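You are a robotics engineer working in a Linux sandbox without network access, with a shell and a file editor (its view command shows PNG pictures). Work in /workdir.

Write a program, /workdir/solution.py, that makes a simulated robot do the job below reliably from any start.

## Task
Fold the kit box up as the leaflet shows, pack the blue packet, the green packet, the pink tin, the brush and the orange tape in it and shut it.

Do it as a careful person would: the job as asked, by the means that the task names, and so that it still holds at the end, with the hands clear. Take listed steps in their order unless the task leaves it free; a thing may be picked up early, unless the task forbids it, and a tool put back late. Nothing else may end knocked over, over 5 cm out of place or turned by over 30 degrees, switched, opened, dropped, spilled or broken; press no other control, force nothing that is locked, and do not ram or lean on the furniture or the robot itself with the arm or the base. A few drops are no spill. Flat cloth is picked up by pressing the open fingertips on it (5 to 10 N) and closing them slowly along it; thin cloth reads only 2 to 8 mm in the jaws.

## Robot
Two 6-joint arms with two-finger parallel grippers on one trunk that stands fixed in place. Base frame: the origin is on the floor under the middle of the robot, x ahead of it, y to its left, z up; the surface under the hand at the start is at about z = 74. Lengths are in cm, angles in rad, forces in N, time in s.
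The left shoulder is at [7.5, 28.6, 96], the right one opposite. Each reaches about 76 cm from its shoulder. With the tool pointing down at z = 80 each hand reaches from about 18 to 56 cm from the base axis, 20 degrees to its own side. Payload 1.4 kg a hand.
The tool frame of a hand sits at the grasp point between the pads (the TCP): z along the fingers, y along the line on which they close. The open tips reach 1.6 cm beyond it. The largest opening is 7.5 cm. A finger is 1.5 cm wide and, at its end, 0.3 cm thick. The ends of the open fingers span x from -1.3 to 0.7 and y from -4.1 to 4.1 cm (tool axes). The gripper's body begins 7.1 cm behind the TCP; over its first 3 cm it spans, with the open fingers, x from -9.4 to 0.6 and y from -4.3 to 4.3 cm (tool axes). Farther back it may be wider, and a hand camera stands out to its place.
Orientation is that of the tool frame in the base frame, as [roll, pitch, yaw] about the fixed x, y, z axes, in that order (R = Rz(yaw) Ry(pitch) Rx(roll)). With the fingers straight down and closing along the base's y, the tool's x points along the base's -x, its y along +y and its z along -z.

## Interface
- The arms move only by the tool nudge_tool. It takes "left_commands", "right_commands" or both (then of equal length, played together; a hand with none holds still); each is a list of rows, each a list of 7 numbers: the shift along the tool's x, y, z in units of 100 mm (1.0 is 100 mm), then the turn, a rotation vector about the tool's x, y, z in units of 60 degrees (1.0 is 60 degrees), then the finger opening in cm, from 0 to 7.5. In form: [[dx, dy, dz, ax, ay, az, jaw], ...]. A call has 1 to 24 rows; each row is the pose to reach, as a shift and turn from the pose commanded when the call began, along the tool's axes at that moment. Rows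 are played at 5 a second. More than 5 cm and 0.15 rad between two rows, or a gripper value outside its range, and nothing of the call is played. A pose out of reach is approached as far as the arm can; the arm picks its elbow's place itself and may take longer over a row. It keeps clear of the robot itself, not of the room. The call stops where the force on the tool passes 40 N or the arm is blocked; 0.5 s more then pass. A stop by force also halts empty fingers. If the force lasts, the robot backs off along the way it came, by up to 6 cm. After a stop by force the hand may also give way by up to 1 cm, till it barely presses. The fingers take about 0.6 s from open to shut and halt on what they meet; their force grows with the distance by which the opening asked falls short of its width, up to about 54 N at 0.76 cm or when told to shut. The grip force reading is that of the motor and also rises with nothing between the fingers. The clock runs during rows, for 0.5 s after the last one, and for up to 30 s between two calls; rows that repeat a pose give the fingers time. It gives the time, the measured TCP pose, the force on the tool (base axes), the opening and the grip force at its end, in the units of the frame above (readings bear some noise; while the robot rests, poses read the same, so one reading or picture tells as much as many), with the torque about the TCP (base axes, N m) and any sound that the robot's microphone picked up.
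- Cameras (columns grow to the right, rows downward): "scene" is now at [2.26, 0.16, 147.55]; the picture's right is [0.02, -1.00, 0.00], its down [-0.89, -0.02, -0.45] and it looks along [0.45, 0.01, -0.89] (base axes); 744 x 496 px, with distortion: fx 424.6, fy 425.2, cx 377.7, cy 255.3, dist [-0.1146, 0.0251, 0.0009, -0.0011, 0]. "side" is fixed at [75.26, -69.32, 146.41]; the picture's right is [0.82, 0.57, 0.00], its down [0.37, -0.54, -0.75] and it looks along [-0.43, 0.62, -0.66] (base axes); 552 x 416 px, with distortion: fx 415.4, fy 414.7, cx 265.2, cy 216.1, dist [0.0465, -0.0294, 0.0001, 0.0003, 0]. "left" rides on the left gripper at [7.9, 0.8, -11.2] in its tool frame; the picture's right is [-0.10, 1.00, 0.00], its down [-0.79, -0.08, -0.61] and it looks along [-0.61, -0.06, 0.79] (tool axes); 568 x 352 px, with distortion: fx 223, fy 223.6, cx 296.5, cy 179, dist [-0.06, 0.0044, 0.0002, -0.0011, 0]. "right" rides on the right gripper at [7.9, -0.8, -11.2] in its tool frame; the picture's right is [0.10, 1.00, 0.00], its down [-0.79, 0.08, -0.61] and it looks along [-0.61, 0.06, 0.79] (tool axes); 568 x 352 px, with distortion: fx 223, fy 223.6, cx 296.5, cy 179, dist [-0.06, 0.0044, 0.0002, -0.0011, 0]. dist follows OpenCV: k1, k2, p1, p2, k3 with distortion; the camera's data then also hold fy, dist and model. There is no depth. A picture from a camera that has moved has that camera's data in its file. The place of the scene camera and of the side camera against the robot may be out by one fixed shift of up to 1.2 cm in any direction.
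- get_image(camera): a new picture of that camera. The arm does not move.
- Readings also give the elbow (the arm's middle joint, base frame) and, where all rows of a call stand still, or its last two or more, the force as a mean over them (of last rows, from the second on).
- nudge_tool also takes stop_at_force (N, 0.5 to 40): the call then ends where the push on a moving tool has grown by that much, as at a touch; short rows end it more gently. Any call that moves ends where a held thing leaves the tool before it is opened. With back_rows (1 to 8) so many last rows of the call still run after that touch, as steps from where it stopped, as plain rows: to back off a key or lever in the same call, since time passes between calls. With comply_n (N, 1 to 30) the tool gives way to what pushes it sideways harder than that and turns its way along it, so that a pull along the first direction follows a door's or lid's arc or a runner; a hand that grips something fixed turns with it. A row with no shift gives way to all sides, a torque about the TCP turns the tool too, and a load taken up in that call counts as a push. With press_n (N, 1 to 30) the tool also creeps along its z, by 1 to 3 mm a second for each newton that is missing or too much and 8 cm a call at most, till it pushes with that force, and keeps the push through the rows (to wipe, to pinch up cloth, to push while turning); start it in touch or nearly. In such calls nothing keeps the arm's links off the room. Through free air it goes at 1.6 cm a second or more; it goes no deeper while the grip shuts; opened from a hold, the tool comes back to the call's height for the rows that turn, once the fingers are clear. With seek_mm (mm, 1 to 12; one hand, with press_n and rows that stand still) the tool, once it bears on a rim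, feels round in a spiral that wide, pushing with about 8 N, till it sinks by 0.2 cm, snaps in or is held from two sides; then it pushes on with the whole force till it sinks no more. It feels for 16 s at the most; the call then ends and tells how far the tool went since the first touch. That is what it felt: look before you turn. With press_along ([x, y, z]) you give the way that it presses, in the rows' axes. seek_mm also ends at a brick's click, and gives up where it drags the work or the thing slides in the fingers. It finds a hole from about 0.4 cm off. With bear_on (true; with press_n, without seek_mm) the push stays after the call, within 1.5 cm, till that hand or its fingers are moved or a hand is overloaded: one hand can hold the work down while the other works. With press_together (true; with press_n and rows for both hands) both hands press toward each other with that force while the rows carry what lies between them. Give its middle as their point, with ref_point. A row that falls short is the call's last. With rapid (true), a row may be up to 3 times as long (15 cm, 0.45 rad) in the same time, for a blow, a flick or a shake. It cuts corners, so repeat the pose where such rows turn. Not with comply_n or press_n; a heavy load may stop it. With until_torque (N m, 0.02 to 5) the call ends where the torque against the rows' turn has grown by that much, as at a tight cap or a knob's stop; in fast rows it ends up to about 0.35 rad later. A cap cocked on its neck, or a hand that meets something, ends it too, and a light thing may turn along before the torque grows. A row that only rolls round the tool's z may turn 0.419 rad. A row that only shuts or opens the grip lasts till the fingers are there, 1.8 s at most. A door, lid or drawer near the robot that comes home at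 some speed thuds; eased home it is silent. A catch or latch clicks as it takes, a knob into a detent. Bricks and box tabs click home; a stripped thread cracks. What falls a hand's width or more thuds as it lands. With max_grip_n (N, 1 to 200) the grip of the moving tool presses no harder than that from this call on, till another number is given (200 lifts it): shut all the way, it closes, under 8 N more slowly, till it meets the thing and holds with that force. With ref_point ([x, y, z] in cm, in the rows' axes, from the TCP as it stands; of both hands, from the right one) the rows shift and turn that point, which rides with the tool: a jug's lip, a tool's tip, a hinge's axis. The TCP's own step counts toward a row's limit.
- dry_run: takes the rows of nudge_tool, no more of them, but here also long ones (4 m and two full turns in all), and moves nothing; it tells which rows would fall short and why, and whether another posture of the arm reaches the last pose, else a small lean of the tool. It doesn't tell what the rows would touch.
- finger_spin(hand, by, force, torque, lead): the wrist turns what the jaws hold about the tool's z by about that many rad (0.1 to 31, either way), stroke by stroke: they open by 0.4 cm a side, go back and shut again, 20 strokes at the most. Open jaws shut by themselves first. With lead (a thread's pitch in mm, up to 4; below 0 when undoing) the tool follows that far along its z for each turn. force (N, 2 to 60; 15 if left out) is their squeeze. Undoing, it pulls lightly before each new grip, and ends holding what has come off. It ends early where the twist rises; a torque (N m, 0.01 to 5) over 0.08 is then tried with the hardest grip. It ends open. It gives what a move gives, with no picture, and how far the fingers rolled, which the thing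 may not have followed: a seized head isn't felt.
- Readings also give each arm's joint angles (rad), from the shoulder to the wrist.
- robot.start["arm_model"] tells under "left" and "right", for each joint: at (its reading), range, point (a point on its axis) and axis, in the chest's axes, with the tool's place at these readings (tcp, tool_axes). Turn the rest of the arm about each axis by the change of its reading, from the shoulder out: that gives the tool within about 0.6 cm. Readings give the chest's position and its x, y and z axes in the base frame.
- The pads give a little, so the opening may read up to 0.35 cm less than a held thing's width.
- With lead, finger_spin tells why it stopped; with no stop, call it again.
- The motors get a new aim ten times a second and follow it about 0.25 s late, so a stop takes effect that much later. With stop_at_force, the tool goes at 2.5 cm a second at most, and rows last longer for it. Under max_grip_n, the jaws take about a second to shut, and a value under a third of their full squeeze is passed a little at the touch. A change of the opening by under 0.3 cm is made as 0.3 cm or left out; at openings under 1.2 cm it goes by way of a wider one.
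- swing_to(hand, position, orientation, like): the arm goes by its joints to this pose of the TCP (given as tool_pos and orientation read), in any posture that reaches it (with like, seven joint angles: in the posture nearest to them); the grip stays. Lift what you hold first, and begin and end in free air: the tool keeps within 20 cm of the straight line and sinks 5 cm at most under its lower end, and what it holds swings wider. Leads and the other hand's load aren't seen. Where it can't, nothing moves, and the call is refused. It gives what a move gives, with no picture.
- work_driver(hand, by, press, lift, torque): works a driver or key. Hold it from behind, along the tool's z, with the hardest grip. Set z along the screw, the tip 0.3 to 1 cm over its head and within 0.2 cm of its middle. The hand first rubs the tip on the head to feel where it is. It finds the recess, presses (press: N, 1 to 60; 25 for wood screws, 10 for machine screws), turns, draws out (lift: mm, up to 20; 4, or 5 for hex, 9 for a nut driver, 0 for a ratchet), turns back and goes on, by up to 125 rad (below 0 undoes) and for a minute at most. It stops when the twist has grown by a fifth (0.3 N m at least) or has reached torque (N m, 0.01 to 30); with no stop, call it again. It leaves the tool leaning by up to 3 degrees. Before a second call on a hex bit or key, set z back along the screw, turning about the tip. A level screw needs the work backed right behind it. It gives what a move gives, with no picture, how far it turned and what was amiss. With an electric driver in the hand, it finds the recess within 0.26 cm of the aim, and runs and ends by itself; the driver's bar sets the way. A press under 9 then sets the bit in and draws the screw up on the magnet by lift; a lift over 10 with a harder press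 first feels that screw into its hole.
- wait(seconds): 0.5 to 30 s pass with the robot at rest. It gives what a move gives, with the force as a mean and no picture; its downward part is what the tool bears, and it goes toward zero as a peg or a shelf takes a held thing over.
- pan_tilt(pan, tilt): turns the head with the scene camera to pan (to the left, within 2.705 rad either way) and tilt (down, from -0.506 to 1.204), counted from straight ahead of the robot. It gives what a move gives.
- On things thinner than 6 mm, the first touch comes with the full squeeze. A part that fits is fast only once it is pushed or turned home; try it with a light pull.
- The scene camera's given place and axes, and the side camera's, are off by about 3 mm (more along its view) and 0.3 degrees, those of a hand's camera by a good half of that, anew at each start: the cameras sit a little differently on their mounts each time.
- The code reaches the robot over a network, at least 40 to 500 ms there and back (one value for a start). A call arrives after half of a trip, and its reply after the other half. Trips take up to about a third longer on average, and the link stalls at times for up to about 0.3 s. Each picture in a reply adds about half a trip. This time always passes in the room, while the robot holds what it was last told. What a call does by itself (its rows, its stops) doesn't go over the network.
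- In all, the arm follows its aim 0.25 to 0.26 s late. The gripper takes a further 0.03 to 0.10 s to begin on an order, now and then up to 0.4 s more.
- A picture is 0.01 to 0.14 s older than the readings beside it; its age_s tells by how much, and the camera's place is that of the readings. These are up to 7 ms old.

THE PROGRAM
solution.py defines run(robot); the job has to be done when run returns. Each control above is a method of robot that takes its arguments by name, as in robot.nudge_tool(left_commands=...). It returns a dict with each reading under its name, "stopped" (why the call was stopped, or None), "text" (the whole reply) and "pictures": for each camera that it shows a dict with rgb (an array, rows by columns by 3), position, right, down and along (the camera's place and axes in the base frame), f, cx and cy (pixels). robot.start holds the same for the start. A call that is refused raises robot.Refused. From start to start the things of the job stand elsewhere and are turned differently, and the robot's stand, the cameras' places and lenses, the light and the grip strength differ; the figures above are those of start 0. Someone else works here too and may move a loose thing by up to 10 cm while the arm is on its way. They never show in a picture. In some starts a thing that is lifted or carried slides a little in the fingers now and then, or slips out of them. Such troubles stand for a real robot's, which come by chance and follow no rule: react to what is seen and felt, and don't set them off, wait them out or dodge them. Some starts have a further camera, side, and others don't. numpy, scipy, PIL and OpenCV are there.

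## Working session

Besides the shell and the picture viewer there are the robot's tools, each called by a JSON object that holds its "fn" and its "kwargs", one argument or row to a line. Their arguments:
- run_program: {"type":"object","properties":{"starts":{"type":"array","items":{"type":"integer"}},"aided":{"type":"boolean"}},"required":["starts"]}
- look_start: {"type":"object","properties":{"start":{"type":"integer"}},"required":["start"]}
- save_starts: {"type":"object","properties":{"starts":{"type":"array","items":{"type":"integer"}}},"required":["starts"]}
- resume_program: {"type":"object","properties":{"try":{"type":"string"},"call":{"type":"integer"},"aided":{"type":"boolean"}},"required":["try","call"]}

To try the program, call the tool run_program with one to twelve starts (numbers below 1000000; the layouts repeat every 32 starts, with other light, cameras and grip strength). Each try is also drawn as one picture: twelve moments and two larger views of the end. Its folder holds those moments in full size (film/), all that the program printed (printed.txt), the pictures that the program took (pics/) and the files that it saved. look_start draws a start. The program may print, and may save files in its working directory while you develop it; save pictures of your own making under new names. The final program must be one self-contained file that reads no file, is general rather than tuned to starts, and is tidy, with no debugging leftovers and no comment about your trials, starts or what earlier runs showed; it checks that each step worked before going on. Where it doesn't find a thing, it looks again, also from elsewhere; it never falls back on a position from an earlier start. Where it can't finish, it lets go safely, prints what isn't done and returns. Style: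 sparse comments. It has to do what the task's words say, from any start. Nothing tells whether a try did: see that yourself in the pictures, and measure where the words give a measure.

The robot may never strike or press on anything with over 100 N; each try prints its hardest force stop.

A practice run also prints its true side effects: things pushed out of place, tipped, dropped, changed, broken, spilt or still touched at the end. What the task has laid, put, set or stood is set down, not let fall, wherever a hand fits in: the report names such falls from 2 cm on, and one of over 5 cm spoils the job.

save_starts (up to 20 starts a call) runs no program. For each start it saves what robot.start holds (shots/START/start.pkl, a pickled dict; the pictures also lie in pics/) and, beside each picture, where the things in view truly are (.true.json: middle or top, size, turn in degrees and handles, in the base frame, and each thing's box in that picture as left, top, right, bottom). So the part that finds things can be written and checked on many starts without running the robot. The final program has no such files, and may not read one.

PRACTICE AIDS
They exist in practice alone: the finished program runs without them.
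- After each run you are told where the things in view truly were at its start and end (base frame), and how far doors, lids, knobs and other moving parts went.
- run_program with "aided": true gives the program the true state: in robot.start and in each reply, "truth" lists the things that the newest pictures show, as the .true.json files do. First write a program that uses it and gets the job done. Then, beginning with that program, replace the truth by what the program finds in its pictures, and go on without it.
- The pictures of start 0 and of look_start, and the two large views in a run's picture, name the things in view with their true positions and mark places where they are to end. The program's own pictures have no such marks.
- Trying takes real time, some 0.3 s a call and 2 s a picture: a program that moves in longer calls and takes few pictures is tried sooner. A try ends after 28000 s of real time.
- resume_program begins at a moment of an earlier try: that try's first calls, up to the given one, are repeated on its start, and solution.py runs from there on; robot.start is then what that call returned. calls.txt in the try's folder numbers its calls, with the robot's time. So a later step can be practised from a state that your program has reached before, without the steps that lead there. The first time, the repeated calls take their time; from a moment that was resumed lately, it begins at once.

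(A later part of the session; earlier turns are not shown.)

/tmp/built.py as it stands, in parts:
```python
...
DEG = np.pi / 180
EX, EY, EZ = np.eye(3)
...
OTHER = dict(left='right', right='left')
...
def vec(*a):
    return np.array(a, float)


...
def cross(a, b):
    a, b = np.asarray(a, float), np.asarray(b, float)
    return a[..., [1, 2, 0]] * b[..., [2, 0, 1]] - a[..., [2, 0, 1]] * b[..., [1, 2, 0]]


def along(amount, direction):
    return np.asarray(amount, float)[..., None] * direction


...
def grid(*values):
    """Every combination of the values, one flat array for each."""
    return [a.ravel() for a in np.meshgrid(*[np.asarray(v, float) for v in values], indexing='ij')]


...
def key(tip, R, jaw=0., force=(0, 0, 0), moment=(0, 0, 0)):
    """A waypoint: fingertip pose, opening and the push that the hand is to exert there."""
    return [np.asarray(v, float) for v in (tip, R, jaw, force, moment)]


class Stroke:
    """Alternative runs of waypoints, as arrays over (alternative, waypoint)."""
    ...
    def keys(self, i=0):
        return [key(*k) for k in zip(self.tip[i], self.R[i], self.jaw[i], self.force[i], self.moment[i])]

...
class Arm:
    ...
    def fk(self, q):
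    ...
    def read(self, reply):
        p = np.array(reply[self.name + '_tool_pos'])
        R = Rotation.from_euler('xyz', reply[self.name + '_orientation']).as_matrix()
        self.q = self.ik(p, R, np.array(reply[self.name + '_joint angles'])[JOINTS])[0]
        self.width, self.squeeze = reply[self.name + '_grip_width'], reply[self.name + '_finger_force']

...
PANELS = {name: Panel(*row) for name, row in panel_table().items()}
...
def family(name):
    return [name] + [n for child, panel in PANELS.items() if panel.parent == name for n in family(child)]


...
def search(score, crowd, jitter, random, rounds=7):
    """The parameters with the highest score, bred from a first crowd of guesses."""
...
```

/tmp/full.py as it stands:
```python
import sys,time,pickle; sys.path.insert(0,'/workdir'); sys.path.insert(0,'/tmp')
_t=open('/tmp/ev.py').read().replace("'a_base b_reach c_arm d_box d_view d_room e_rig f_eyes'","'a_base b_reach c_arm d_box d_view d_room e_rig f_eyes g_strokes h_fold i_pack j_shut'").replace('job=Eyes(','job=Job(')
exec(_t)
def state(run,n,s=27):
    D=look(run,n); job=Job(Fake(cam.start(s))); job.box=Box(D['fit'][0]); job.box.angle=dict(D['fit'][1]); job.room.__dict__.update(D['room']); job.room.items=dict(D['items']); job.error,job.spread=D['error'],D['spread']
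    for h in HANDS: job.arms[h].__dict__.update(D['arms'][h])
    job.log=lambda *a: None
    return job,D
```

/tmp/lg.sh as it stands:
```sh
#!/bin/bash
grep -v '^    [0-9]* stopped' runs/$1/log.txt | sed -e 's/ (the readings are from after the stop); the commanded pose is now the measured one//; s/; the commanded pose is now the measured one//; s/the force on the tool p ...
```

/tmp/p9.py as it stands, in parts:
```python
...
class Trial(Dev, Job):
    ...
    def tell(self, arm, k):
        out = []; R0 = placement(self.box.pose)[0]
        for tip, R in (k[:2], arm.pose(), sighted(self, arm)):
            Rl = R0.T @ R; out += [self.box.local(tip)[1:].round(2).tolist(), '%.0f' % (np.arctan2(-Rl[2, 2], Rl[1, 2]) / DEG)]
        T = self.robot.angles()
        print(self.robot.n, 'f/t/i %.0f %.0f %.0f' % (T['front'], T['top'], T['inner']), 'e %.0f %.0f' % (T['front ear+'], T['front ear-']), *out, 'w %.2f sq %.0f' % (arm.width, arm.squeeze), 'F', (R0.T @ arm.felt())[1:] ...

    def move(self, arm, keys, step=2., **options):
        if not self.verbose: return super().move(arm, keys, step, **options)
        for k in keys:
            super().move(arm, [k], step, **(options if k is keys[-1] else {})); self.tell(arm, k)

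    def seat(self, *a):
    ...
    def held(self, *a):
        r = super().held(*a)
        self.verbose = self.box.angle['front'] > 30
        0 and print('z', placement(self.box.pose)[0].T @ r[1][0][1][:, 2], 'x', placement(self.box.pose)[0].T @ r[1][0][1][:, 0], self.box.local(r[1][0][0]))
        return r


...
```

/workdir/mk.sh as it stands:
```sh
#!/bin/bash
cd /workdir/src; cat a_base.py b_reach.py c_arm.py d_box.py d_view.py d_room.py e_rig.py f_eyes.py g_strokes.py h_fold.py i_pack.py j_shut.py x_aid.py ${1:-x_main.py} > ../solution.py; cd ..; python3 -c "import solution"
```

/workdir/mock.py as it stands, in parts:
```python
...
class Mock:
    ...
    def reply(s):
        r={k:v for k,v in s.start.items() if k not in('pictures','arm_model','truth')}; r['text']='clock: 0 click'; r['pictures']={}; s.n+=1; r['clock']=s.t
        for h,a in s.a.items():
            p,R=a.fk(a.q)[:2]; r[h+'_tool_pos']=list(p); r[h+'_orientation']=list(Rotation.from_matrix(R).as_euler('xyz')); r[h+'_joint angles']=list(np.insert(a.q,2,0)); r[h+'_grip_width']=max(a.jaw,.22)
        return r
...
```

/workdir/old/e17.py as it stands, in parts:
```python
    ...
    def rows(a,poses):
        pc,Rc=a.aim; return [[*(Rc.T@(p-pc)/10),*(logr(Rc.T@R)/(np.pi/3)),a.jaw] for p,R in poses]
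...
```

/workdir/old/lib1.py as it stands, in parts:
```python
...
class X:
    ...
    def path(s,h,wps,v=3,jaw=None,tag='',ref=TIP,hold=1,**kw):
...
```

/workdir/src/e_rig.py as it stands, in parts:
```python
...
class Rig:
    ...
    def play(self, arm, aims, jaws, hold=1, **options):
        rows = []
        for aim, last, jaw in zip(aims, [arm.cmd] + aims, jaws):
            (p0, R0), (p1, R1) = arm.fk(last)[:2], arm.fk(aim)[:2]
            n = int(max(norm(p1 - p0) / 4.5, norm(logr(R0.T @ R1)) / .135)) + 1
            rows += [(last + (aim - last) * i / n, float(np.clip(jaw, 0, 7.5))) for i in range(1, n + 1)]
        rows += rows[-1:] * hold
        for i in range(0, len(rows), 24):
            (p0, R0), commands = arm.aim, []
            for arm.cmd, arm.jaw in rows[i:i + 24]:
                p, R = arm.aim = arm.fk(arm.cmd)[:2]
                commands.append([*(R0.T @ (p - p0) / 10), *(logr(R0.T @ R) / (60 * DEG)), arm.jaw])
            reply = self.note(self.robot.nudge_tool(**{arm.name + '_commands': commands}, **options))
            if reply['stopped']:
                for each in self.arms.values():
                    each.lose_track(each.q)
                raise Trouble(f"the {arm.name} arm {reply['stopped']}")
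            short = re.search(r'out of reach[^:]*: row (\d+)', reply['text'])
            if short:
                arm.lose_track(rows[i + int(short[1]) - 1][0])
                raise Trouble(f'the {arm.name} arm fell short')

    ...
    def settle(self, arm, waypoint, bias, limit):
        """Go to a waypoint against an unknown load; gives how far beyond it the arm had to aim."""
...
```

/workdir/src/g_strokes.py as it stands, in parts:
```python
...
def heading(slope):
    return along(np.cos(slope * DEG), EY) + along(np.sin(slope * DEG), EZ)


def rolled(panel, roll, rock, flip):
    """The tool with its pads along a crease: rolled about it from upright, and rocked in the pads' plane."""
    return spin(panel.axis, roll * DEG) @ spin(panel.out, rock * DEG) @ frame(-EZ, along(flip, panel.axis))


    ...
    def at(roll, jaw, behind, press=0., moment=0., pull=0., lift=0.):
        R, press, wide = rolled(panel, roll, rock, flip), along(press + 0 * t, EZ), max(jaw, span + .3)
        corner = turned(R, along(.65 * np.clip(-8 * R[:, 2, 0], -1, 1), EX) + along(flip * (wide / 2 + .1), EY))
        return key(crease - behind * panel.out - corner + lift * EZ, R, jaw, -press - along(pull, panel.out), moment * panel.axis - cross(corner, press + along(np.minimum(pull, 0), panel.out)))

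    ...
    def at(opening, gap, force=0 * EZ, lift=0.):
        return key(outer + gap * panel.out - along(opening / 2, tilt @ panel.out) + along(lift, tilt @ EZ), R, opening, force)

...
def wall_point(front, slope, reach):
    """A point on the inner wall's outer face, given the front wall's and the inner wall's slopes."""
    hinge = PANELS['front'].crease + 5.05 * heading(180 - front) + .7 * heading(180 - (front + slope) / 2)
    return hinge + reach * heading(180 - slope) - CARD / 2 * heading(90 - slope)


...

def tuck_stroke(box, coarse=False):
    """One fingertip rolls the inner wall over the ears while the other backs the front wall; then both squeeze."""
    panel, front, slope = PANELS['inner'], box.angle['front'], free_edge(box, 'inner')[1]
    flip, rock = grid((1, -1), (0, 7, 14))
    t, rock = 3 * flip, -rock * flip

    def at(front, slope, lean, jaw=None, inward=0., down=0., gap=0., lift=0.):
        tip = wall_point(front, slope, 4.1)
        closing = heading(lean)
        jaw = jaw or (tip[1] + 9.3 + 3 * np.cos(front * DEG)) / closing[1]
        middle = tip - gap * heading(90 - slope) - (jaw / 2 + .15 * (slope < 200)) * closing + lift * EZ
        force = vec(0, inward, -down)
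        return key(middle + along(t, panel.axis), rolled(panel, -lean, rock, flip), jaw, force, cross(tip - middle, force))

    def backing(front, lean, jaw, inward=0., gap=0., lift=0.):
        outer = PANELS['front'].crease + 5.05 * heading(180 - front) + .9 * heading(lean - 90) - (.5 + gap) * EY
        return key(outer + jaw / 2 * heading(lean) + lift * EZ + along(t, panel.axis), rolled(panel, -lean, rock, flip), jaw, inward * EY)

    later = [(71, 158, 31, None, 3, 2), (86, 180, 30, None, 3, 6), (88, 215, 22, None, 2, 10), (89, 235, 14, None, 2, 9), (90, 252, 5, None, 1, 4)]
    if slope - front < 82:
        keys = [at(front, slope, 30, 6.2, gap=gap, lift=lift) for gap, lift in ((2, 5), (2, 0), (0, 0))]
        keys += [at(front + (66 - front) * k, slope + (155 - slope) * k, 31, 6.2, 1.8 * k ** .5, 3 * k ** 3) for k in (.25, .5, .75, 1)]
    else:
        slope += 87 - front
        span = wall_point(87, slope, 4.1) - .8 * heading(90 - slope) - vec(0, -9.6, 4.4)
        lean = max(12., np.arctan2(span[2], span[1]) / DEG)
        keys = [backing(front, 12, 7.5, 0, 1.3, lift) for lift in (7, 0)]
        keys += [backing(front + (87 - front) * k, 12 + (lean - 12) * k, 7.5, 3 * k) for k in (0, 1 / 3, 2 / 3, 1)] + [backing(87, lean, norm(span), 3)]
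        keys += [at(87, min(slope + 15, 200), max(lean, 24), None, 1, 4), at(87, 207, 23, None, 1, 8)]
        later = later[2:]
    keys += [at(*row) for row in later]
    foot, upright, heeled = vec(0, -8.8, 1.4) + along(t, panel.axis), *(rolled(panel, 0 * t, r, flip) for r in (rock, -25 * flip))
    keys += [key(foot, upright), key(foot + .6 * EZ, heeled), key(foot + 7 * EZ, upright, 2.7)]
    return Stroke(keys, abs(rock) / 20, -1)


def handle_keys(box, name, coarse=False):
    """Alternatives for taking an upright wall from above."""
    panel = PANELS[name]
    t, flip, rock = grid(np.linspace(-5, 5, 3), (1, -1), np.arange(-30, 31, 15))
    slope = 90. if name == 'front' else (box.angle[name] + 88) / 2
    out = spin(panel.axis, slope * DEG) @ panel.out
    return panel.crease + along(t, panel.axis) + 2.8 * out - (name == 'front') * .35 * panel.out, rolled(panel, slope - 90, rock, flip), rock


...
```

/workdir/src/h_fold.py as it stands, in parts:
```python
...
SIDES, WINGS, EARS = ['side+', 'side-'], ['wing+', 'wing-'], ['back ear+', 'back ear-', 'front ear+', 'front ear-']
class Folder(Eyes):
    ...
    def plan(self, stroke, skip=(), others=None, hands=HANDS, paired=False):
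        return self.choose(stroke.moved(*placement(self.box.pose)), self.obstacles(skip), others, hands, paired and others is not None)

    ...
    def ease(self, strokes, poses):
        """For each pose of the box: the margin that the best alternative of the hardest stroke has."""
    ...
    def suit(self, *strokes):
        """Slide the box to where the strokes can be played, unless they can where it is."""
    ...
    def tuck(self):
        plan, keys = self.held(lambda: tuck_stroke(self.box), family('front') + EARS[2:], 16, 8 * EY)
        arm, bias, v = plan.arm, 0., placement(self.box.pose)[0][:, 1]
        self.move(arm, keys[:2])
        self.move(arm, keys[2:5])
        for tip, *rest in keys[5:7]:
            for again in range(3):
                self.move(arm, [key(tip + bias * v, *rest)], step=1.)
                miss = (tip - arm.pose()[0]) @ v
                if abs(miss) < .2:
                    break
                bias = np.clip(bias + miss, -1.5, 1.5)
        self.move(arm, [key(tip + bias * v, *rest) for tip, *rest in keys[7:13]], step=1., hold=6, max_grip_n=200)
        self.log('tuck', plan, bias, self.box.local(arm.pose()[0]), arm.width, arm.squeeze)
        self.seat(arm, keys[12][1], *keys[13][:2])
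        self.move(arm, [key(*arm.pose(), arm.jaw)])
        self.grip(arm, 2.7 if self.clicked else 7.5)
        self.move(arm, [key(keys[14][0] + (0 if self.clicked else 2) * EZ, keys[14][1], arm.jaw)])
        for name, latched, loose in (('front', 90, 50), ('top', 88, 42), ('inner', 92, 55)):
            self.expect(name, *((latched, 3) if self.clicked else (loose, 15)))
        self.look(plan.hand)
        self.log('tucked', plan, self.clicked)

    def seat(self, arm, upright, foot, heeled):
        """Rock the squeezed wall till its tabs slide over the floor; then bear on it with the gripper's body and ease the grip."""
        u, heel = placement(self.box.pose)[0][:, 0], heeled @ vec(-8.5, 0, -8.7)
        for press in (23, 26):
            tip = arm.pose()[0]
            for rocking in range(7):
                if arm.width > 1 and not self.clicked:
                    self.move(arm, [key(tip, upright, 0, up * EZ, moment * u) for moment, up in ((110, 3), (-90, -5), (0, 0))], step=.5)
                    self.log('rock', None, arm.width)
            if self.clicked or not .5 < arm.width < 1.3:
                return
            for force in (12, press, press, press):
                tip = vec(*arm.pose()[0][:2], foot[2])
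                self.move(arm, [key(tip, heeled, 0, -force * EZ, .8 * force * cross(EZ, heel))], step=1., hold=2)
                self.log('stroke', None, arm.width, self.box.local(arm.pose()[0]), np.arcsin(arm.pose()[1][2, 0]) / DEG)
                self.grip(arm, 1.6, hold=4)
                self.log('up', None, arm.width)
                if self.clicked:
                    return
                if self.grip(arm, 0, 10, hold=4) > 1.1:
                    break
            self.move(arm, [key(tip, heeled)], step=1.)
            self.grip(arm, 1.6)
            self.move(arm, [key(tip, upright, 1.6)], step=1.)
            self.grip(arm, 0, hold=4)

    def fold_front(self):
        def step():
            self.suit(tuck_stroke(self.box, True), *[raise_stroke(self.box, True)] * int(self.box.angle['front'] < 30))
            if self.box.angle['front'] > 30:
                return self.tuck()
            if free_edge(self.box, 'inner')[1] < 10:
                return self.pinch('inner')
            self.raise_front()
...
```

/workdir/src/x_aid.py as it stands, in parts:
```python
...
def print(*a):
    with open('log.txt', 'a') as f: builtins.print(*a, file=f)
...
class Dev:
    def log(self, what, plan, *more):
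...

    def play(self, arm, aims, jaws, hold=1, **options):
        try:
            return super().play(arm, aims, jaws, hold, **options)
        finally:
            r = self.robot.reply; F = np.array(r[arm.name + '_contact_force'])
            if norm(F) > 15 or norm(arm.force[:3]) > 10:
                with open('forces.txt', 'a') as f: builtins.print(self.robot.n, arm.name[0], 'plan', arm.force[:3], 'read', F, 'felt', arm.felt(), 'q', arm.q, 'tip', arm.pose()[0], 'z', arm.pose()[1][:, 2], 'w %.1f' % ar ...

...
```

View /workdir/v/a.png

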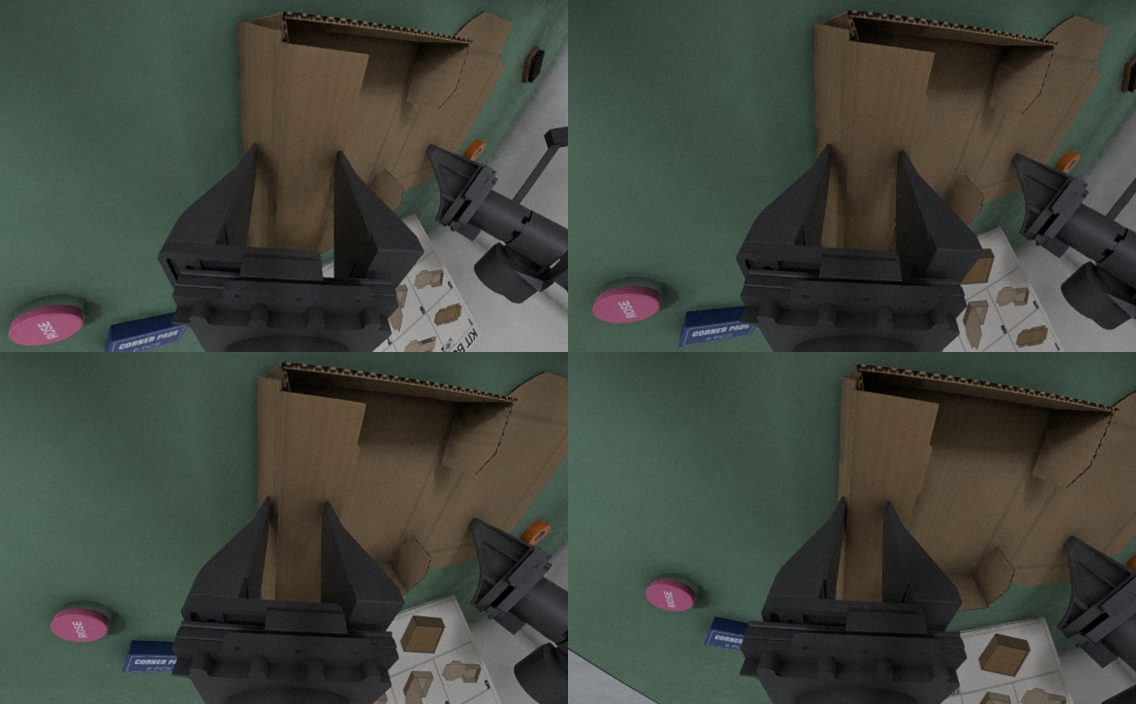

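```bash
cd /workdir; /tmp/lg.sh 106_start15 200 | grep "f/t/i" | tail -n 11 | cut -c1-130
```

```text
844 X1.5 up0.8 v0 P0 f/t/i 90 69.6 178.2 zf 0.0 w 1.54 sq 0 [-0.2 -8.7 1.9] F [0.2 -0.1 -0.3]
845 up f/t/i 89 68.6 170.0 zf 0.0 w 1.54 sq 3 [-0.3 -8.2 1.9] F [0.3 2.2 5 ]
883 shut f/t/i 90 70.9 180.1 zf 0.0 w 0.84 sq 50 [-3 -8.7 0.6] F [1 -0.9 2.8]
884 X1.5 up0.0 v0 P0 f/t/i 90 70.6 178.7 zf 0.0 w 1.46 sq 0 [-2.8 -8.9 0.7] F [1.3 -0.2 0.2]
885 up f/t/i 90 70.6 178.7 zf 0.0 w 1.48 sq 1 [-1.9 -8.2 2.6] F [-0.6 2.3 3.1]
888 shut f/t/i 90 71.1 180.2 zf 0.0 w 0.84 sq 50 [-2 -8.7 1.9] F [0.4 -0.3 0.7]
889 X1.5 up0.8 v0 P0 f/t/i 90 69.5 178.2 zf 0.0 w 1.54 sq 0 [-1.9 -8.9 2.1] F [1 0 -1.7]
890 up f/t/i 89 68.3 171.8 zf 0.0 w 1.40 sq 5 [-2 -8.3 2.2] F [-1.4 2 5.7]
893 shut f/t/i 90 69.4 180.1 zf 0.0 w 0.87 sq 26 [-1.9 -8.6 2.3] F [1.5 2.7 -5.1]
894 X1.5 up0.8 v3 P2 f/t/i 90 66.9 169.7 zf 0.0 w 1.54 sq 3 [-1.9 -8.4 2.3] F [1.4 2.3 -4.5]
895 up f/t/i 89 66.8 168.9 zf 0.0 w 1.54 sq 3 [-2 -8.3 2.3] F [-1.2 2 5.2]
```

```bash
cd /workdir; python3 - <<'E'
import sys; sys.path.append('/tmp'); from sub import *
sub(G,"def at(front, slope, lean, jaw=None, inward=0., down=0., gap=0., lift=0.):","def at(front, slope, lean, slack, inward=0., down=0., gap=0., lift=0.):")
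sub(G,"jaw = jaw or (tip[1] + 9.3 + 3 * np.cos(front * DEG)) / closing[1]","jaw = min(6.2, (tip[1] + 9.3 + 3 * np.cos(front * DEG)) / closing[1] + slack)")
sub(G,"[(71, 158, 31, None, 3, 2), (86, 180, 30, None, 3, 6), (88, 215, 22, None, 2, 10), (89, 235, 14, None, 2, 9), (90, 252, 5, None, 1, 4)]",
 "[(73, 160, 33, .3, 2, 2), (85, 180, 29, .2, 1.5, 5), (87, 212, 22, 1.1, 0, 10), (89, 235, 14, .8, .5, 9), (90, 252, 5, .1, 1, 4)]")
sub(G,"at(front, slope, 30, 6.2, gap=gap","at(front, slope, 30, 9, gap=gap")
sub(G,"* k, 31, 6.2, 1.8","* k, 31, 9, 1.8")
sub(G,"max(lean, 24), None, 1, 4), at(87, 207, 23, None, 1, 8)]","max(lean, 24), .3, 1, 4), at(87, 207, 23, 1, 0, 8)]")
s=open('/tmp/p9.py').read()
s=s.replace("for k in keys:\n            super().move(arm, [k], step, **(options if k is keys[-1] else {})); self.tell(arm, k)","for k in keys:\n            super().move(arm, [k], step, **(options if k is keys[-1] else {}))\n            if len(keys) == 6: self.tell(arm, k)")
open('/tmp/p9.py','w').write(s)
E
./mk.sh /tmp/p9.py
```

```text
(no output)
```

{"fn": "resume_program", "kwargs": {
  "try": "109_start45",
  "call": 351,
  "aided": true
}}

```text
start 45: the program ran to its end; ended at 786 s after 28 calls; force stops 0; side effects: wj kit lid is still touched; picture: runs/112_start45/film.png
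truly, at the start (base frame, cm): kit box middle [39.8, -2.5, 74.1], turned -17.0 degrees; blue packet middle [61.4, -26.0, 74.9], turned 58.0 degrees; kit box inside top [39.8, -2.3, 74.3], turned -17.0 degrees; green packet middle [34.3, -40.6, 74.9], turned -105.0 degrees; pink tin middle [43.5, -30.0, 74.8], turned 167.0 degrees; brush middle [37.7, 46.2, 74.9], turned 52.0 degrees; orange tape middle [55.7, 41.0, 74.9], turned 147.0 degrees; kit box lid flap middle [49.8, 29.7, 74.1], turned to 0.0 degrees (shut 90.0, open 0.0); kit box left lid wing middle [35.5, 23.2, 74.1], turned to 0.0 degrees (shut 90.0, open 0.0); kit box inner wall middle [34.6, -19.1, 74.1], turned to -0.0 degrees (shut 90.0, open 0.0); kit box wall top middle [35.4, -16.4, 74.1], turned to -0.0 degrees (shut 90.0, open 0.0); kit box lid middle [46.6, 19.4, 74.1], turned to 0.0 degrees (shut 90.0, open 0.0); kit box front wall middle [36.3, -13.7, 74.1], turned to -0.0 degrees (shut 90.0, open 0.0); clamp bar middle [55.0, -69.0, 74.5], turned 0.0 degrees; kit box left front ear middle [24.1, -9.9, 74.1], turned to -0.0 degrees (shut 90.0, open 0.0); kit box right front ear middle [48.4, -17.5, 74.1], turned to -0.0 degrees (shut 90.0, open 0.0)
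truly, at the end (base frame, cm): kit box middle [42.9, -2.3, 74.2], turned -4.0 degrees; blue packet middle [61.4, -26.0, 74.9], turned 58.0 degrees; kit box inside top [42.9, -2.1, 74.3], turned -4.0 degrees; green packet middle [34.3, -40.6, 74.9], turned -105.0 degrees; pink tin middle [51.3, -30.0, 74.8], turned 163.0 degrees; brush middle [37.7, 46.2, 74.9], turned 52.0 degrees; orange tape middle [55.7, 41.0, 74.9], turned 147.0 degrees; kit box lid middle [44.7, 20.6, 74.1], turned to 0.1 degrees (shut 90.0, open 0.0); kit box inner wall middle [42.1, -13.9, 81.0], turned to 60.9 degrees (shut 90.0, open 0.0); kit box right lid wing middle [56.3, 20.1, 74.2], turned to 0.4 degrees (shut 90.0, open 0.0); kit box wall top middle [42.0, -14.7, 78.5], turned to 1.2 degrees (shut 90.0, open 0.0); kit box left front ear middle [34.7, -10.5, 77.1], turned to 89.2 degrees (shut 90.0, open 0.0); kit box front wall middle [42.1, -13.0, 76.2], turned to 52.0 degrees (shut 90.0, open 0.0); kit box back wall middle [43.8, 9.4, 74.1], turned to -0.1 degrees (shut 90.0, open 0.0); kit box lid flap middle [45.5, 31.3, 74.2], turned to 0.1 degrees (shut 90.0, open 0.0); kit box right back ear middle [51.3, 6.2, 77.0], turned to 84.6 degrees (shut 90.0, open 0.0)
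truly, parts that move: kit box lid flap turns from 90 (shut) to 0 (open) degrees: 0 at the start, 0 to 0.1 on the way, 0.1 at the end; kit box left lid wing turns from 90 (shut) to 0 (open) degrees: 0 at the start, 0 to 0 on the way, 0 at the end; kit box inner wall turns from 90 (shut) to 0 (open) degrees: -0 at the start, -0 to 94.8 on the way, 60.9 at the end; kit box wall top turns from 90 (shut) to 0 (open) degrees: -0 at the start, -0 to 6.7 on the way, 1.2 at the end; kit box lid turns from 90 (shut) to 0 (open) degrees: 0 at the start, 0 to 0.1 on the way, 0.1 at the end; kit box front wall turns from 90 (shut) to 0 (open) degrees: -0 at the start, -0 to 93.5 on the way, 52 at the end; kit box left front ear turns from 90 (shut) to 0 (open) degrees: -0 at the start, -0 to 118.4 on the way, 89.2 at the end; kit box right front ear turns from 90 (shut) to 0 (open) degrees: -0 at the start, -0 to 111 on the way, 90 at the end
```

```bash
cd /workdir; /tmp/lg.sh 112_start45 200 | head -30
```

```text
364 f/t/i 74 5 87 e 85 89 [-8.81, 5.8] 57 [-8.6, 5.46] 57 [-8.49, 5.56] 57 w 4.68 sq 0 F [0.2 -0.2]
366 f/t/i 88 5 87 e 102 89 [-7.73, 4.47] 61 [-7.16, 4.52] 60 [-7.1, 4.71] 59 w 5.40 sq 1 F [-0.3 -5.4]
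368 f/t/i 94 7 87 e 111 118 [-8.08, 2.45] 68 [-6.78, 3.92] 64 [-6.79, 4.24] 64 w 5.76 sq 3 F [-0.4 -15.9]
370 f/t/i 93 6 90 e 110 118 [-8.33, 1.64] 76 [-6.88, 4.34] 71 [-6.94, 4.74] 70 w 4.36 sq 12 F [2.4 -21.5]
372 f/t/i 93 3 95 e 110 117 [-8.44, 1.35] 85 [-7.54, 4.97] 81 [-7.66, 5.44] 81 w 2.70 sq 17 F [3.6 -22.5]
374 f/t/i 92 6 84 e 101 103 [-9.02, 1.4] 90 [-8.44, 5.63] 88 [-8.35, 6.34] 89 w 0.00 sq 42 F [2.2 -20.8]
374 tuck -0.22 [-2.9 -8.4 5.6] 0.0 41.5 f92 t6.1 s90.4
379 785s tucked r m0.9 False | [43 -2 -5.] fro 41/52 top 58/1 inn 70/62 s+ 81~82 fe+ 78/90 be+ 84/85 s- 83~83 fe- 87/89 be- 88~88
```

```bash
cd /workdir; python3 - <<'E'
import sys; sys.path.append('/tmp'); from sub import *
s=open(G).read()
a=s.index("def tuck_stroke("); b=s.index("def handle_keys(")
s=s[:a]+'''def tuck_stroke():
    """One fingertip tips the inner wall over the ears, the other stands the front wall up; only then the first rolls it down, and both squeeze."""
    panel = PANELS['inner']
    flip, rock = grid((1, -1), (0, 7, 14))
    aside, rock = along(3 * flip, panel.axis), -rock * flip

    def at(front, slope, lean, slack, inward=0., down=0., gap=0., lift=0.):
        tip, closing, force = wall_point(front, slope, 4.1), heading(lean), vec(0, inward, -down)
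        jaw = min(7.5, (tip[1] + 9.3 + 3.7 * np.cos(front * DEG)) / closing[1] + slack)
        middle = tip - gap * heading(90 - slope) - (jaw / 2 + .15 * (slope < 200)) * closing + lift * EZ
        return key(middle + aside, rolled(panel, -lean, rock, flip), jaw, force, cross(tip - middle, force))

    keys = [at(45, 99, 45, 9, gap=gap, lift=lift) for gap, lift in ((2.5, 5), (2.5, 0), (0, 0))]
    keys += [at(*row) for row in ((56, 120, 45, 9, 1), (64, 138, 45, 2.4, 1.5), (70, 148, 46, .2, 2, .5), (80, 153, 45, 0, 3.5, .5), (89, 157, 39, 0, 5, .5),
                                  (89, 180, 30, 0, 4, 4), (89, 212, 22, .5, 1, 10), (89, 235, 14, .5, 1, 9), (90, 252, 5, .1, 1, 4))]
    foot, upright, heeled = vec(0, -8.8, 1.4) + aside, rolled(panel, 0 * flip, rock, flip), rolled(panel, 0 * flip, -25 * flip, flip)
    keys += [key(foot, upright), key(foot + .6 * EZ, heeled), key(foot + 7 * EZ, upright, 2.7)]
    return Stroke(keys, abs(rock) / 20, -1)


'''+s[b:]
open(G,'w').write(s)
s=open(H).read()
a=s.index("        plan, keys = self.held(lambda: tuck_stroke("); b=s.index("        self.log('tuck', plan, bias")
s=s[:a]+'''        plan, keys = self.held(tuck_stroke, family('front') + EARS[2:], 16, 8 * EY)
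        arm = plan.arm
        self.move(arm, keys[:2])
        self.move(arm, keys[2:7], step=1.5)
        bias = self.settle(arm, keys[7], np.zeros(3), vec(1.5, 1.5, 1))
        self.move(arm, keys[8:13], step=1., hold=6, max_grip_n=200)
'''+s[b:]
s=s.replace("self.suit(tuck_stroke(self.box, True), ","self.suit(tuck_stroke(), ")
s=s.replace("self.move(arm, keys[8:13], step=1., hold=6","self.move(arm, [key(keys[8][0] + bias, *keys[8][1:])] + keys[9:13], step=1., hold=6")
open(H,'w').write(s)
s=open('/tmp/p9.py').read()
s=s.replace("if len(keys) == 6: self.tell(arm, k)","if len(keys) != 2: self.tell(arm, k)")
open('/tmp/p9.py','w').write(s)
E
./mk.sh /tmp/p9.py; python3 - <<'E'
exec(open('/tmp/full.py').read())
job,D=state('109_start45',351)
s=tuck_stroke()
for k in s.keys(0): print(k[0].round(1), round(float(k[2]),1), (k[0]-abs(k[1][:,1])*k[2]/2).round(1)[1:])
for yaw in (-15,0,15): print(yaw, job.ease([s], np.array([(x,y,yaw*DEG) for x in (34,38,42,46) for y in (-6,2)])).round(1))
E
```

```text
[ -3.  -17.7  11.1] 7.5 [-20.3   8.4]
[ -3.  -17.7   6.1] 7.5 [-20.3   3.4]
[ -3.  -15.2   5.7] 7.5 [-17.9   3.1]
[ -3.  -12.8   5.9] 7.5 [-15.5   3.3]
[ -3.  -10.6   6. ] 6.1 [-12.7   3.8]
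[-3.  -9.1  6. ] 5.0 [-10.8   4.2]
[-3.  -8.1  5.7] 5.4 [-10.    3.8]
[-3.  -7.4  5.7] 5.4 [-9.5  4. ]
[-3.  -7.1  4.4] 5.4 [-9.5  3.1]
[-3.  -7.5  2.5] 5.1 [-9.8  1.6]
[-3.  -8.   1.7] 3.9 [-9.8  1.2]
[-3.  -8.2  1.4] 2.4 [-9.4  1.3]
[-3.  -8.8  1.4] 0.0 [-8.8  1.4]
[-3.  -8.8  2. ] 0.0 [-8.8  2. ]
[-3.  -8.8  8.4] 2.7 [-10.2   8.4]
-15 [-0.1 -0.1  4.8  4.8  5.4  2.7  1.5 -2.1]
0 [ 5.3  5.4  5.2  2.6  1.8 -2.7 -5.7 -5.3]
15 [ 4.1  2.6  2.4 -2.3 -3.  -5.8 -6.  -7.6]
```

{"fn": "resume_program", "kwargs": {
  "try": "109_start45",
  "call": 351,
  "aided": true
}}

```text
start 45: the program ran to its end; ended at 781 s after 26 calls; force stops 0; side effects: wj kit front is still touched; wj kit inner is still touched; wj kit lid is still touched; picture: runs/113_start45/film.png
truly, at the start (base frame, cm): kit box middle [39.8, -2.5, 74.1], turned -17.0 degrees; blue packet middle [61.4, -26.0, 74.9], turned 58.0 degrees; kit box inside top [39.8, -2.3, 74.3], turned -17.0 degrees; green packet middle [34.3, -40.6, 74.9], turned -105.0 degrees; pink tin middle [43.5, -30.0, 74.8], turned 167.0 degrees; brush middle [37.7, 46.2, 74.9], turned 52.0 degrees; orange tape middle [55.7, 41.0, 74.9], turned 147.0 degrees; kit box lid flap middle [49.8, 29.7, 74.1], turned to 0.0 degrees (shut 90.0, open 0.0); kit box left lid wing middle [35.5, 23.2, 74.1], turned to 0.0 degrees (shut 90.0, open 0.0); kit box inner wall middle [34.6, -19.1, 74.1], turned to -0.0 degrees (shut 90.0, open 0.0); kit box wall top middle [35.4, -16.4, 74.1], turned to -0.0 degrees (shut 90.0, open 0.0); kit box lid middle [46.6, 19.4, 74.1], turned to 0.0 degrees (shut 90.0, open 0.0); kit box front wall middle [36.3, -13.7, 74.1], turned to -0.0 degrees (shut 90.0, open 0.0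); clamp bar middle [55.0, -69.0, 74.5], turned 0.0 degrees; kit box left front ear middle [24.1, -9.9, 74.1], turned to -0.0 degrees (shut 90.0, open 0.0); kit box right front ear middle [48.4, -17.5, 74.1], turned to -0.0 degrees (shut 90.0, open 0.0)
truly, at the end (base frame, cm): kit box middle [42.9, -2.3, 74.1], turned -4.0 degrees; blue packet middle [61.4, -26.0, 74.9], turned 58.0 degrees; kit box inside top [43.0, -2.2, 74.3], turned -4.0 degrees; green packet middle [34.3, -40.6, 74.9], turned -105.0 degrees; pink tin middle [51.3, -30.0, 74.8], turned 163.0 degrees; brush middle [37.7, 46.2, 74.9], turned 52.0 degrees; orange tape middle [55.7, 41.0, 74.9], turned 147.0 degrees; kit box inner wall middle [42.4, -9.2, 78.5], turned to 109.3 degrees (shut 90.0, open 0.0); kit box wall top middle [42.3, -11.3, 79.6], turned to 13.7 degrees (shut 90.0, open 0.0); kit box front wall middle [42.3, -11.4, 76.7], turned to 90.6 degrees (shut 90.0, open 0.0); kit box left front ear middle [34.8, -10.5, 77.0], turned to 91.0 degrees (shut 90.0, open 0.0); kit box lid middle [44.6, 20.5, 74.1], turned to 0.0 degrees (shut 90.0, open 0.0); kit box right lid wing middle [56.3, 20.0, 74.2], turned to 0.4 degrees (shut 90.0, open 0.0); kit box left side middle [32.5, -1.6, 76.7], turned to 82.8 degrees (shut 90.0, open 0.0); kit box right front ear middle [49.8, -11.6, 77.1], turned to 90.9 degrees (shut 90.0, open 0.0); kit box back wall middle [43.8, 9.4, 74.1], turned to -0.0 degrees (shut 90.0, open 0.0)
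truly, parts that move: kit box lid flap turns from 90 (shut) to 0 (open) degrees: 0 at the start, 0 to 0.1 on the way, 0.1 at the end; kit box left lid wing turns from 90 (shut) to 0 (open) degrees: 0 at the start, 0 to 0 on the way, 0 at the end; kit box inner wall turns from 90 (shut) to 0 (open) degrees: -0 at the start, -0 to 109.3 on the way, 109.3 at the end; kit box wall top turns from 90 (shut) to 0 (open) degrees: -0 at the start, -0 to 13.7 on the way, 13.7 at the end; kit box lid turns from 90 (shut) to 0 (open) degrees: 0 at the start, 0 to 0.1 on the way, 0 at the end; kit box front wall turns from 90 (shut) to 0 (open) degrees: -0 at the start, -0 to 91.2 on the way, 90.6 at the end; kit box left front ear turns from 90 (shut) to 0 (open) degrees: -0 at the start, -0 to 95.9 on the way, 91 at the end; kit box right front ear turns from 90 (shut) to 0 (open) degrees: -0 at the start, -0 to 93.3 on the way, 90.9 at the end
```

```bash
cd /workdir; /tmp/lg.sh 113_start45 200 | head -30
```

```text
358 f/t/i 46 1 58 e 103 89 [-15.2, 5.7] 45 [-15.09, 5.48] 45 [-14.92, 6.2] 45 w 7.46 sq 0 F [-1 1.]
360 f/t/i 59 1 64 e 80 89 [-12.84, 5.9] 45 [-12.73, 5.69] 45 [-12.92, 6.32] 45 w 7.46 sq 0 F [0.1 0.6]
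362 f/t/i 69 2 69 e 83 89 [-10.56, 5.96] 45 [-10.28, 5.92] 45 [-10.25, 6.22] 45 w 6.16 sq 0 F [-0.4 1.1]
364 f/t/i 74 3 73 e 85 89 [-9.08, 5.96] 44 [-8.76, 5.92] 43 [-8.69, 6.15] 43 w 4.96 sq 0 F [0.1 0.1]
366 f/t/i 86 2 67 e 88 89 [-8.14, 5.73] 45 [-7.61, 5.74] 44 [-7.57, 5.99] 44 w 5.38 sq 1 F [0.3 0.7]
368 f/t/i 91 2 68 e 93 96 [-7.37, 5.72] 51 [-6.92, 5.79] 51 [-6.99, 5.73] 50 w 5.40 sq 1 F [2.5 0.6]
370 f/t/i 89 2 68 e 90 89 [-7.82, 5.66] 51 [-7.08, 5.94] 50 [-7.22, 5.87] 49 w 5.38 sq 1 F [1.7 0.9]
372 f/t/i 88 2 68 e 89 89 [-8.1, 5.44] 51 [-7.26, 5.83] 49 [-7.31, 5.91] 48 w 5.38 sq 1 F [2.5 -0.7]
374 f/t/i 90 3 82 e 92 90 [-7.87, 4.13] 60 [-6.97, 4.88] 58 [-6.91, 5.12] 57 w 5.38 sq 0 F [2.9 -6.9]
376 f/t/i 91 6 93 e 93 95 [-7.45, 2.54] 68 [-6.83, 4.09] 65 [-6.94, 4.42] 65 w 5.12 sq 2 F [2.8 -18.3]
g left the tool
```

```bash
cd /workdir; grep -h "left the tool" runs/109_*/log.txt | head -3 | cut -c1-250; python3 - <<'E'
import sys; sys.path.append('/tmp'); from sub import *
sub(E,"def play(self, arm, aims, jaws, hold=1, **options):","def play(self, arm, aims, jaws, hold=1, may_slip=False, **options):")
sub(E,"""            if reply['stopped']:
                for each""","""            slip = re.search(r'row (\\d+).*left the tool', reply['stopped'] or '')
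            if slip and may_slip:
                other, rest = self.arms[OTHER[arm.name]], rows[min(i + int(slip[1]), len(rows) - 1):]
                holding = other.cmd
                for each in self.arms.values():
                    each.cmd, each.aim = each.q, each.fk(each.q)[:2]
                self.play(other, [holding], [other.jaw], 0)
                return self.play(arm, *map(list, zip(*rest)), 0, may_slip - 1, **options)
            if reply['stopped']:
                for each""")
sub(E,"may_slip=False, **options","may_slip=0, **options")
sub('/workdir/src/x_aid.py',"""    def play(self, arm, aims, jaws, hold=1, **options):
        try:
            return super().play(arm, aims, jaws, hold, **options)""","""    def play(self, arm, aims, jaws, *more, **options):
        try:
            return super().play(arm, aims, jaws, *more, **options)""")
sub(G,"(89, 180, 30, 0, 4, 4), (89, 212, 22, .5, 1, 10), (89, 235, 14, .5, 1, 9), (90, 252, 5, .1, 1, 4))]","(89, 180, 30, .3, 2, 5), (89, 212, 22, 1.3, 0, 11), (89, 235, 14, 1, 0, 10), (90, 252, 5, .2, 1, 4))]")
sub(H,"""        self.move(arm, keys[2:7], step=1.5)
        bias = self.settle(arm, keys[7], np.zeros(3), vec(1.5, 1.5, 1))
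        self.move(arm, [key(keys[8][0] + bias, *keys[8][1:])] + keys[9:13], step=1., hold=6, max_grip_n=200)
""","""        self.move(arm, keys[2:8], step=1.5, hold=2, may_slip=3)
        self.move(arm, keys[8:13], step=1., hold=6, may_slip=3, max_grip_n=200)
""")
sub(H,"self.log('tuck', plan, bias, ","self.log('tuck', plan, ")
sub(H,"(-90, -5), (0, 0))], step=.5)","(-90, -5), (0, 0))], step=.5, may_slip=2)")
E
./mk.sh /tmp/p9.py
```

```text
    460 stopped in row 9 (right hand): the held thing left the tool; the commanded pose is now the measured one
rolling the front wall over: the right arm stopped in row 9 (right hand): the held thing left the tool; the commanded pose is now the measured one
    756 stopped in row 7 (left hand): the held thing left the tool; the commanded pose is now the measured one
```

{"fn": "resume_program", "kwargs": {
  "try": "109_start45",
  "call": 351,
  "aided": true
}}

```text
start 45: the program ran to its end; ended at 804 s after 40 calls; force stops 0; side effects: wj kit lid is still touched; picture: runs/114_start45/film.png
truly, at the start (base frame, cm): kit box middle [39.8, -2.5, 74.1], turned -17.0 degrees; blue packet middle [61.4, -26.0, 74.9], turned 58.0 degrees; kit box inside top [39.8, -2.3, 74.3], turned -17.0 degrees; green packet middle [34.3, -40.6, 74.9], turned -105.0 degrees; pink tin middle [43.5, -30.0, 74.8], turned 167.0 degrees; brush middle [37.7, 46.2, 74.9], turned 52.0 degrees; orange tape middle [55.7, 41.0, 74.9], turned 147.0 degrees; kit box lid flap middle [49.8, 29.7, 74.1], turned to 0.0 degrees (shut 90.0, open 0.0); kit box left lid wing middle [35.5, 23.2, 74.1], turned to 0.0 degrees (shut 90.0, open 0.0); kit box inner wall middle [34.6, -19.1, 74.1], turned to -0.0 degrees (shut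 90.0, open 0.0); kit box wall top middle [35.4, -16.4, 74.1], turned to -0.0 degrees (shut 90.0, open 0.0); kit box lid middle [46.6, 19.4, 74.1], turned to 0.0 degrees (shut 90.0, open 0.0); kit box front wall middle [36.3, -13.7, 74.1], turned to -0.0 degrees (shut 90.0, open 0.0); clamp bar middle [55.0, -69.0, 74.5], turned 0.0 degrees; kit box left front ear middle [24.1, -9.9, 74.1], turned to -0.0 degrees (shut 90.0, open 0.0); kit box right front ear middle [48.4, -17.5, 74.1], turned to -0.0 degrees (shut 90.0, open 0.0)
truly, at the end (base frame, cm): kit box middle [43.3, -2.4, 74.2], turned -3.0 degrees; blue packet middle [61.4, -26.0, 74.9], turned 58.0 degrees; kit box inside top [43.3, -2.3, 74.3], turned -3.0 degrees; green packet middle [34.3, -40.6, 74.9], turned -105.0 degrees; pink tin middle [51.3, -30.0, 74.8], turned 163.0 degrees; brush middle [37.7, 46.2, 74.9], turned 52.0 degrees; orange tape middle [55.7, 41.0, 74.9], turned 147.0 degrees; kit box lid middle [44.7, 20.4, 74.1], turned to 0.1 degrees (shut 90.0, open 0.0); kit box wall top middle [42.7, -11.3, 79.3], turned to 81.4 degrees (shut 90.0, open 0.0); kit box right lid wing middle [56.4, 20.1, 74.2], turned to 0.4 degrees (shut 90.0, open 0.0); kit box inner wall middle [42.8, -10.9, 76.8], turned to 97.7 degrees (shut 90.0, open 0.0); kit box front wall middle [42.7, -11.6, 76.7], turned to 89.5 degrees (shut 90.0, open 0.0); kit box left front ear middle [35.5, -10.8, 76.8], turned to 89.6 degrees (shut 90.0, open 0.0); kit box back wall middle [44.0, 9.3, 74.1], turned to -0.1 degrees (shut 90.0, open 0.0); kit box lid flap middle [45.3, 31.2, 74.1], turned to 0.1 degrees (shut 90.0, open 0.0); kit box right front ear middle [50.0, -11.7, 76.8], turned to 89.6 degrees (shut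 90.0, open 0.0)
truly, parts that move: kit box lid flap turns from 90 (shut) to 0 (open) degrees: 0 at the start, 0 to 0.1 on the way, 0.1 at the end; kit box left lid wing turns from 90 (shut) to 0 (open) degrees: 0 at the start, 0 to 0 on the way, 0 at the end; kit box inner wall turns from 90 (shut) to 0 (open) degrees: -0 at the start, -0 to 122.7 on the way, 97.7 at the end; kit box wall top turns from 90 (shut) to 0 (open) degrees: -0 at the start, -0 to 81.5 on the way, 81.4 at the end; kit box lid turns from 90 (shut) to 0 (open) degrees: 0 at the start, 0 to 1 on the way, 0.1 at the end; kit box front wall turns from 90 (shut) to 0 (open) degrees: -0 at the start, -0 to 91.1 on the way, 89.5 at the end; kit box left front ear turns from 90 (shut) to 0 (open) degrees: -0 at the start, -0 to 95.7 on the way, 89.6 at the end; kit box right front ear turns from 90 (shut) to 0 (open) degrees: -0 at the start, -0 to 93.3 on the way, 89.6 at the end
```

```bash
cd /workdir; /tmp/lg.sh 114_start45 200 | tail -n +4 | head -30
```

```text
364 f/t/i 74 3 73 e 85 89 [-9.08, 5.96] 44 [-8.74, 5.95] 44 [-8.61, 6.18] 43 w 4.96 sq 1 F [-0.3 0.6]
366 f/t/i 85 2 68 e 88 89 [-8.14, 5.73] 45 [-7.68, 5.72] 45 [-7.67, 5.97] 44 w 5.38 sq 1 F [0.5 0.7]
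368 f/t/i 91 2 67 e 93 96 [-7.37, 5.72] 51 [-6.93, 5.86] 50 [-7.06, 5.72] 49 w 5.40 sq 1 F [3 0.1]
370 f/t/i 89 3 85 e 91 90 [-7.27, 4.34] 60 [-6.86, 4.77] 59 [-6.83, 5.02] 58 w 5.70 sq 1 F [1.7 -7.5]
372 f/t/i 91 5 96 e 92 94 [-7.82, 2.39] 68 [-6.97, 3.68] 65 [-7.03, 4.0] 64 w 6.06 sq 3 F [0.7 -17.2]
374 f/t/i 90 14 109 e 90 90 [-8.22, 1.61] 76 [-7.02, 2.6] 73 [-7.02, 2.9] 72 w 4.44 sq 8 F [-1.4 -13.1]
376 f/t/i 89 29 114 e 90 90 [-8.27, 1.35] 85 [-7.45, 2.11] 82 [-7.43, 2.5] 83 w 3.28 sq 46 F [0.2 -9.1]
378 f/t/i 91 57 122 e 90 90 [-8.8, 1.4] 90 [-8.65, 1.87] 90 [-8.66, 2.36] 91 w 0.80 sq 50 F [0.1 -2.6]
378 tuck [-3.2 -8.7 1.9] 0.8 50.0 f91 t56.8 s179.3
379 stroke 0.82 [-3.4 -8.9 2.1] 24.89 f90 t59.1 s179.4
380 up 1.6 f90 t58.9 s172.6
382 stroke 0.88 [-3.5 -8.9 2 ] 25.15 f90 t60.9 s179.5
383 up 1.58 f90 t69.1 s178.3
385 stroke 0.88 [-3.4 -8.9 1.9] 24.75 f90 t70.5 s180.1
 386 heard: click, click
386 up 1.58 f90 t81.5 s179.1
391 803s tucked r m0.9 True | [43 -3 -4.] fro 90/90 top 86/81 inn 176/179 s+ 89~82 fe+ 95/90 be+ 83~85 s- 90/89 fe- 86/90 be- 87~88
```

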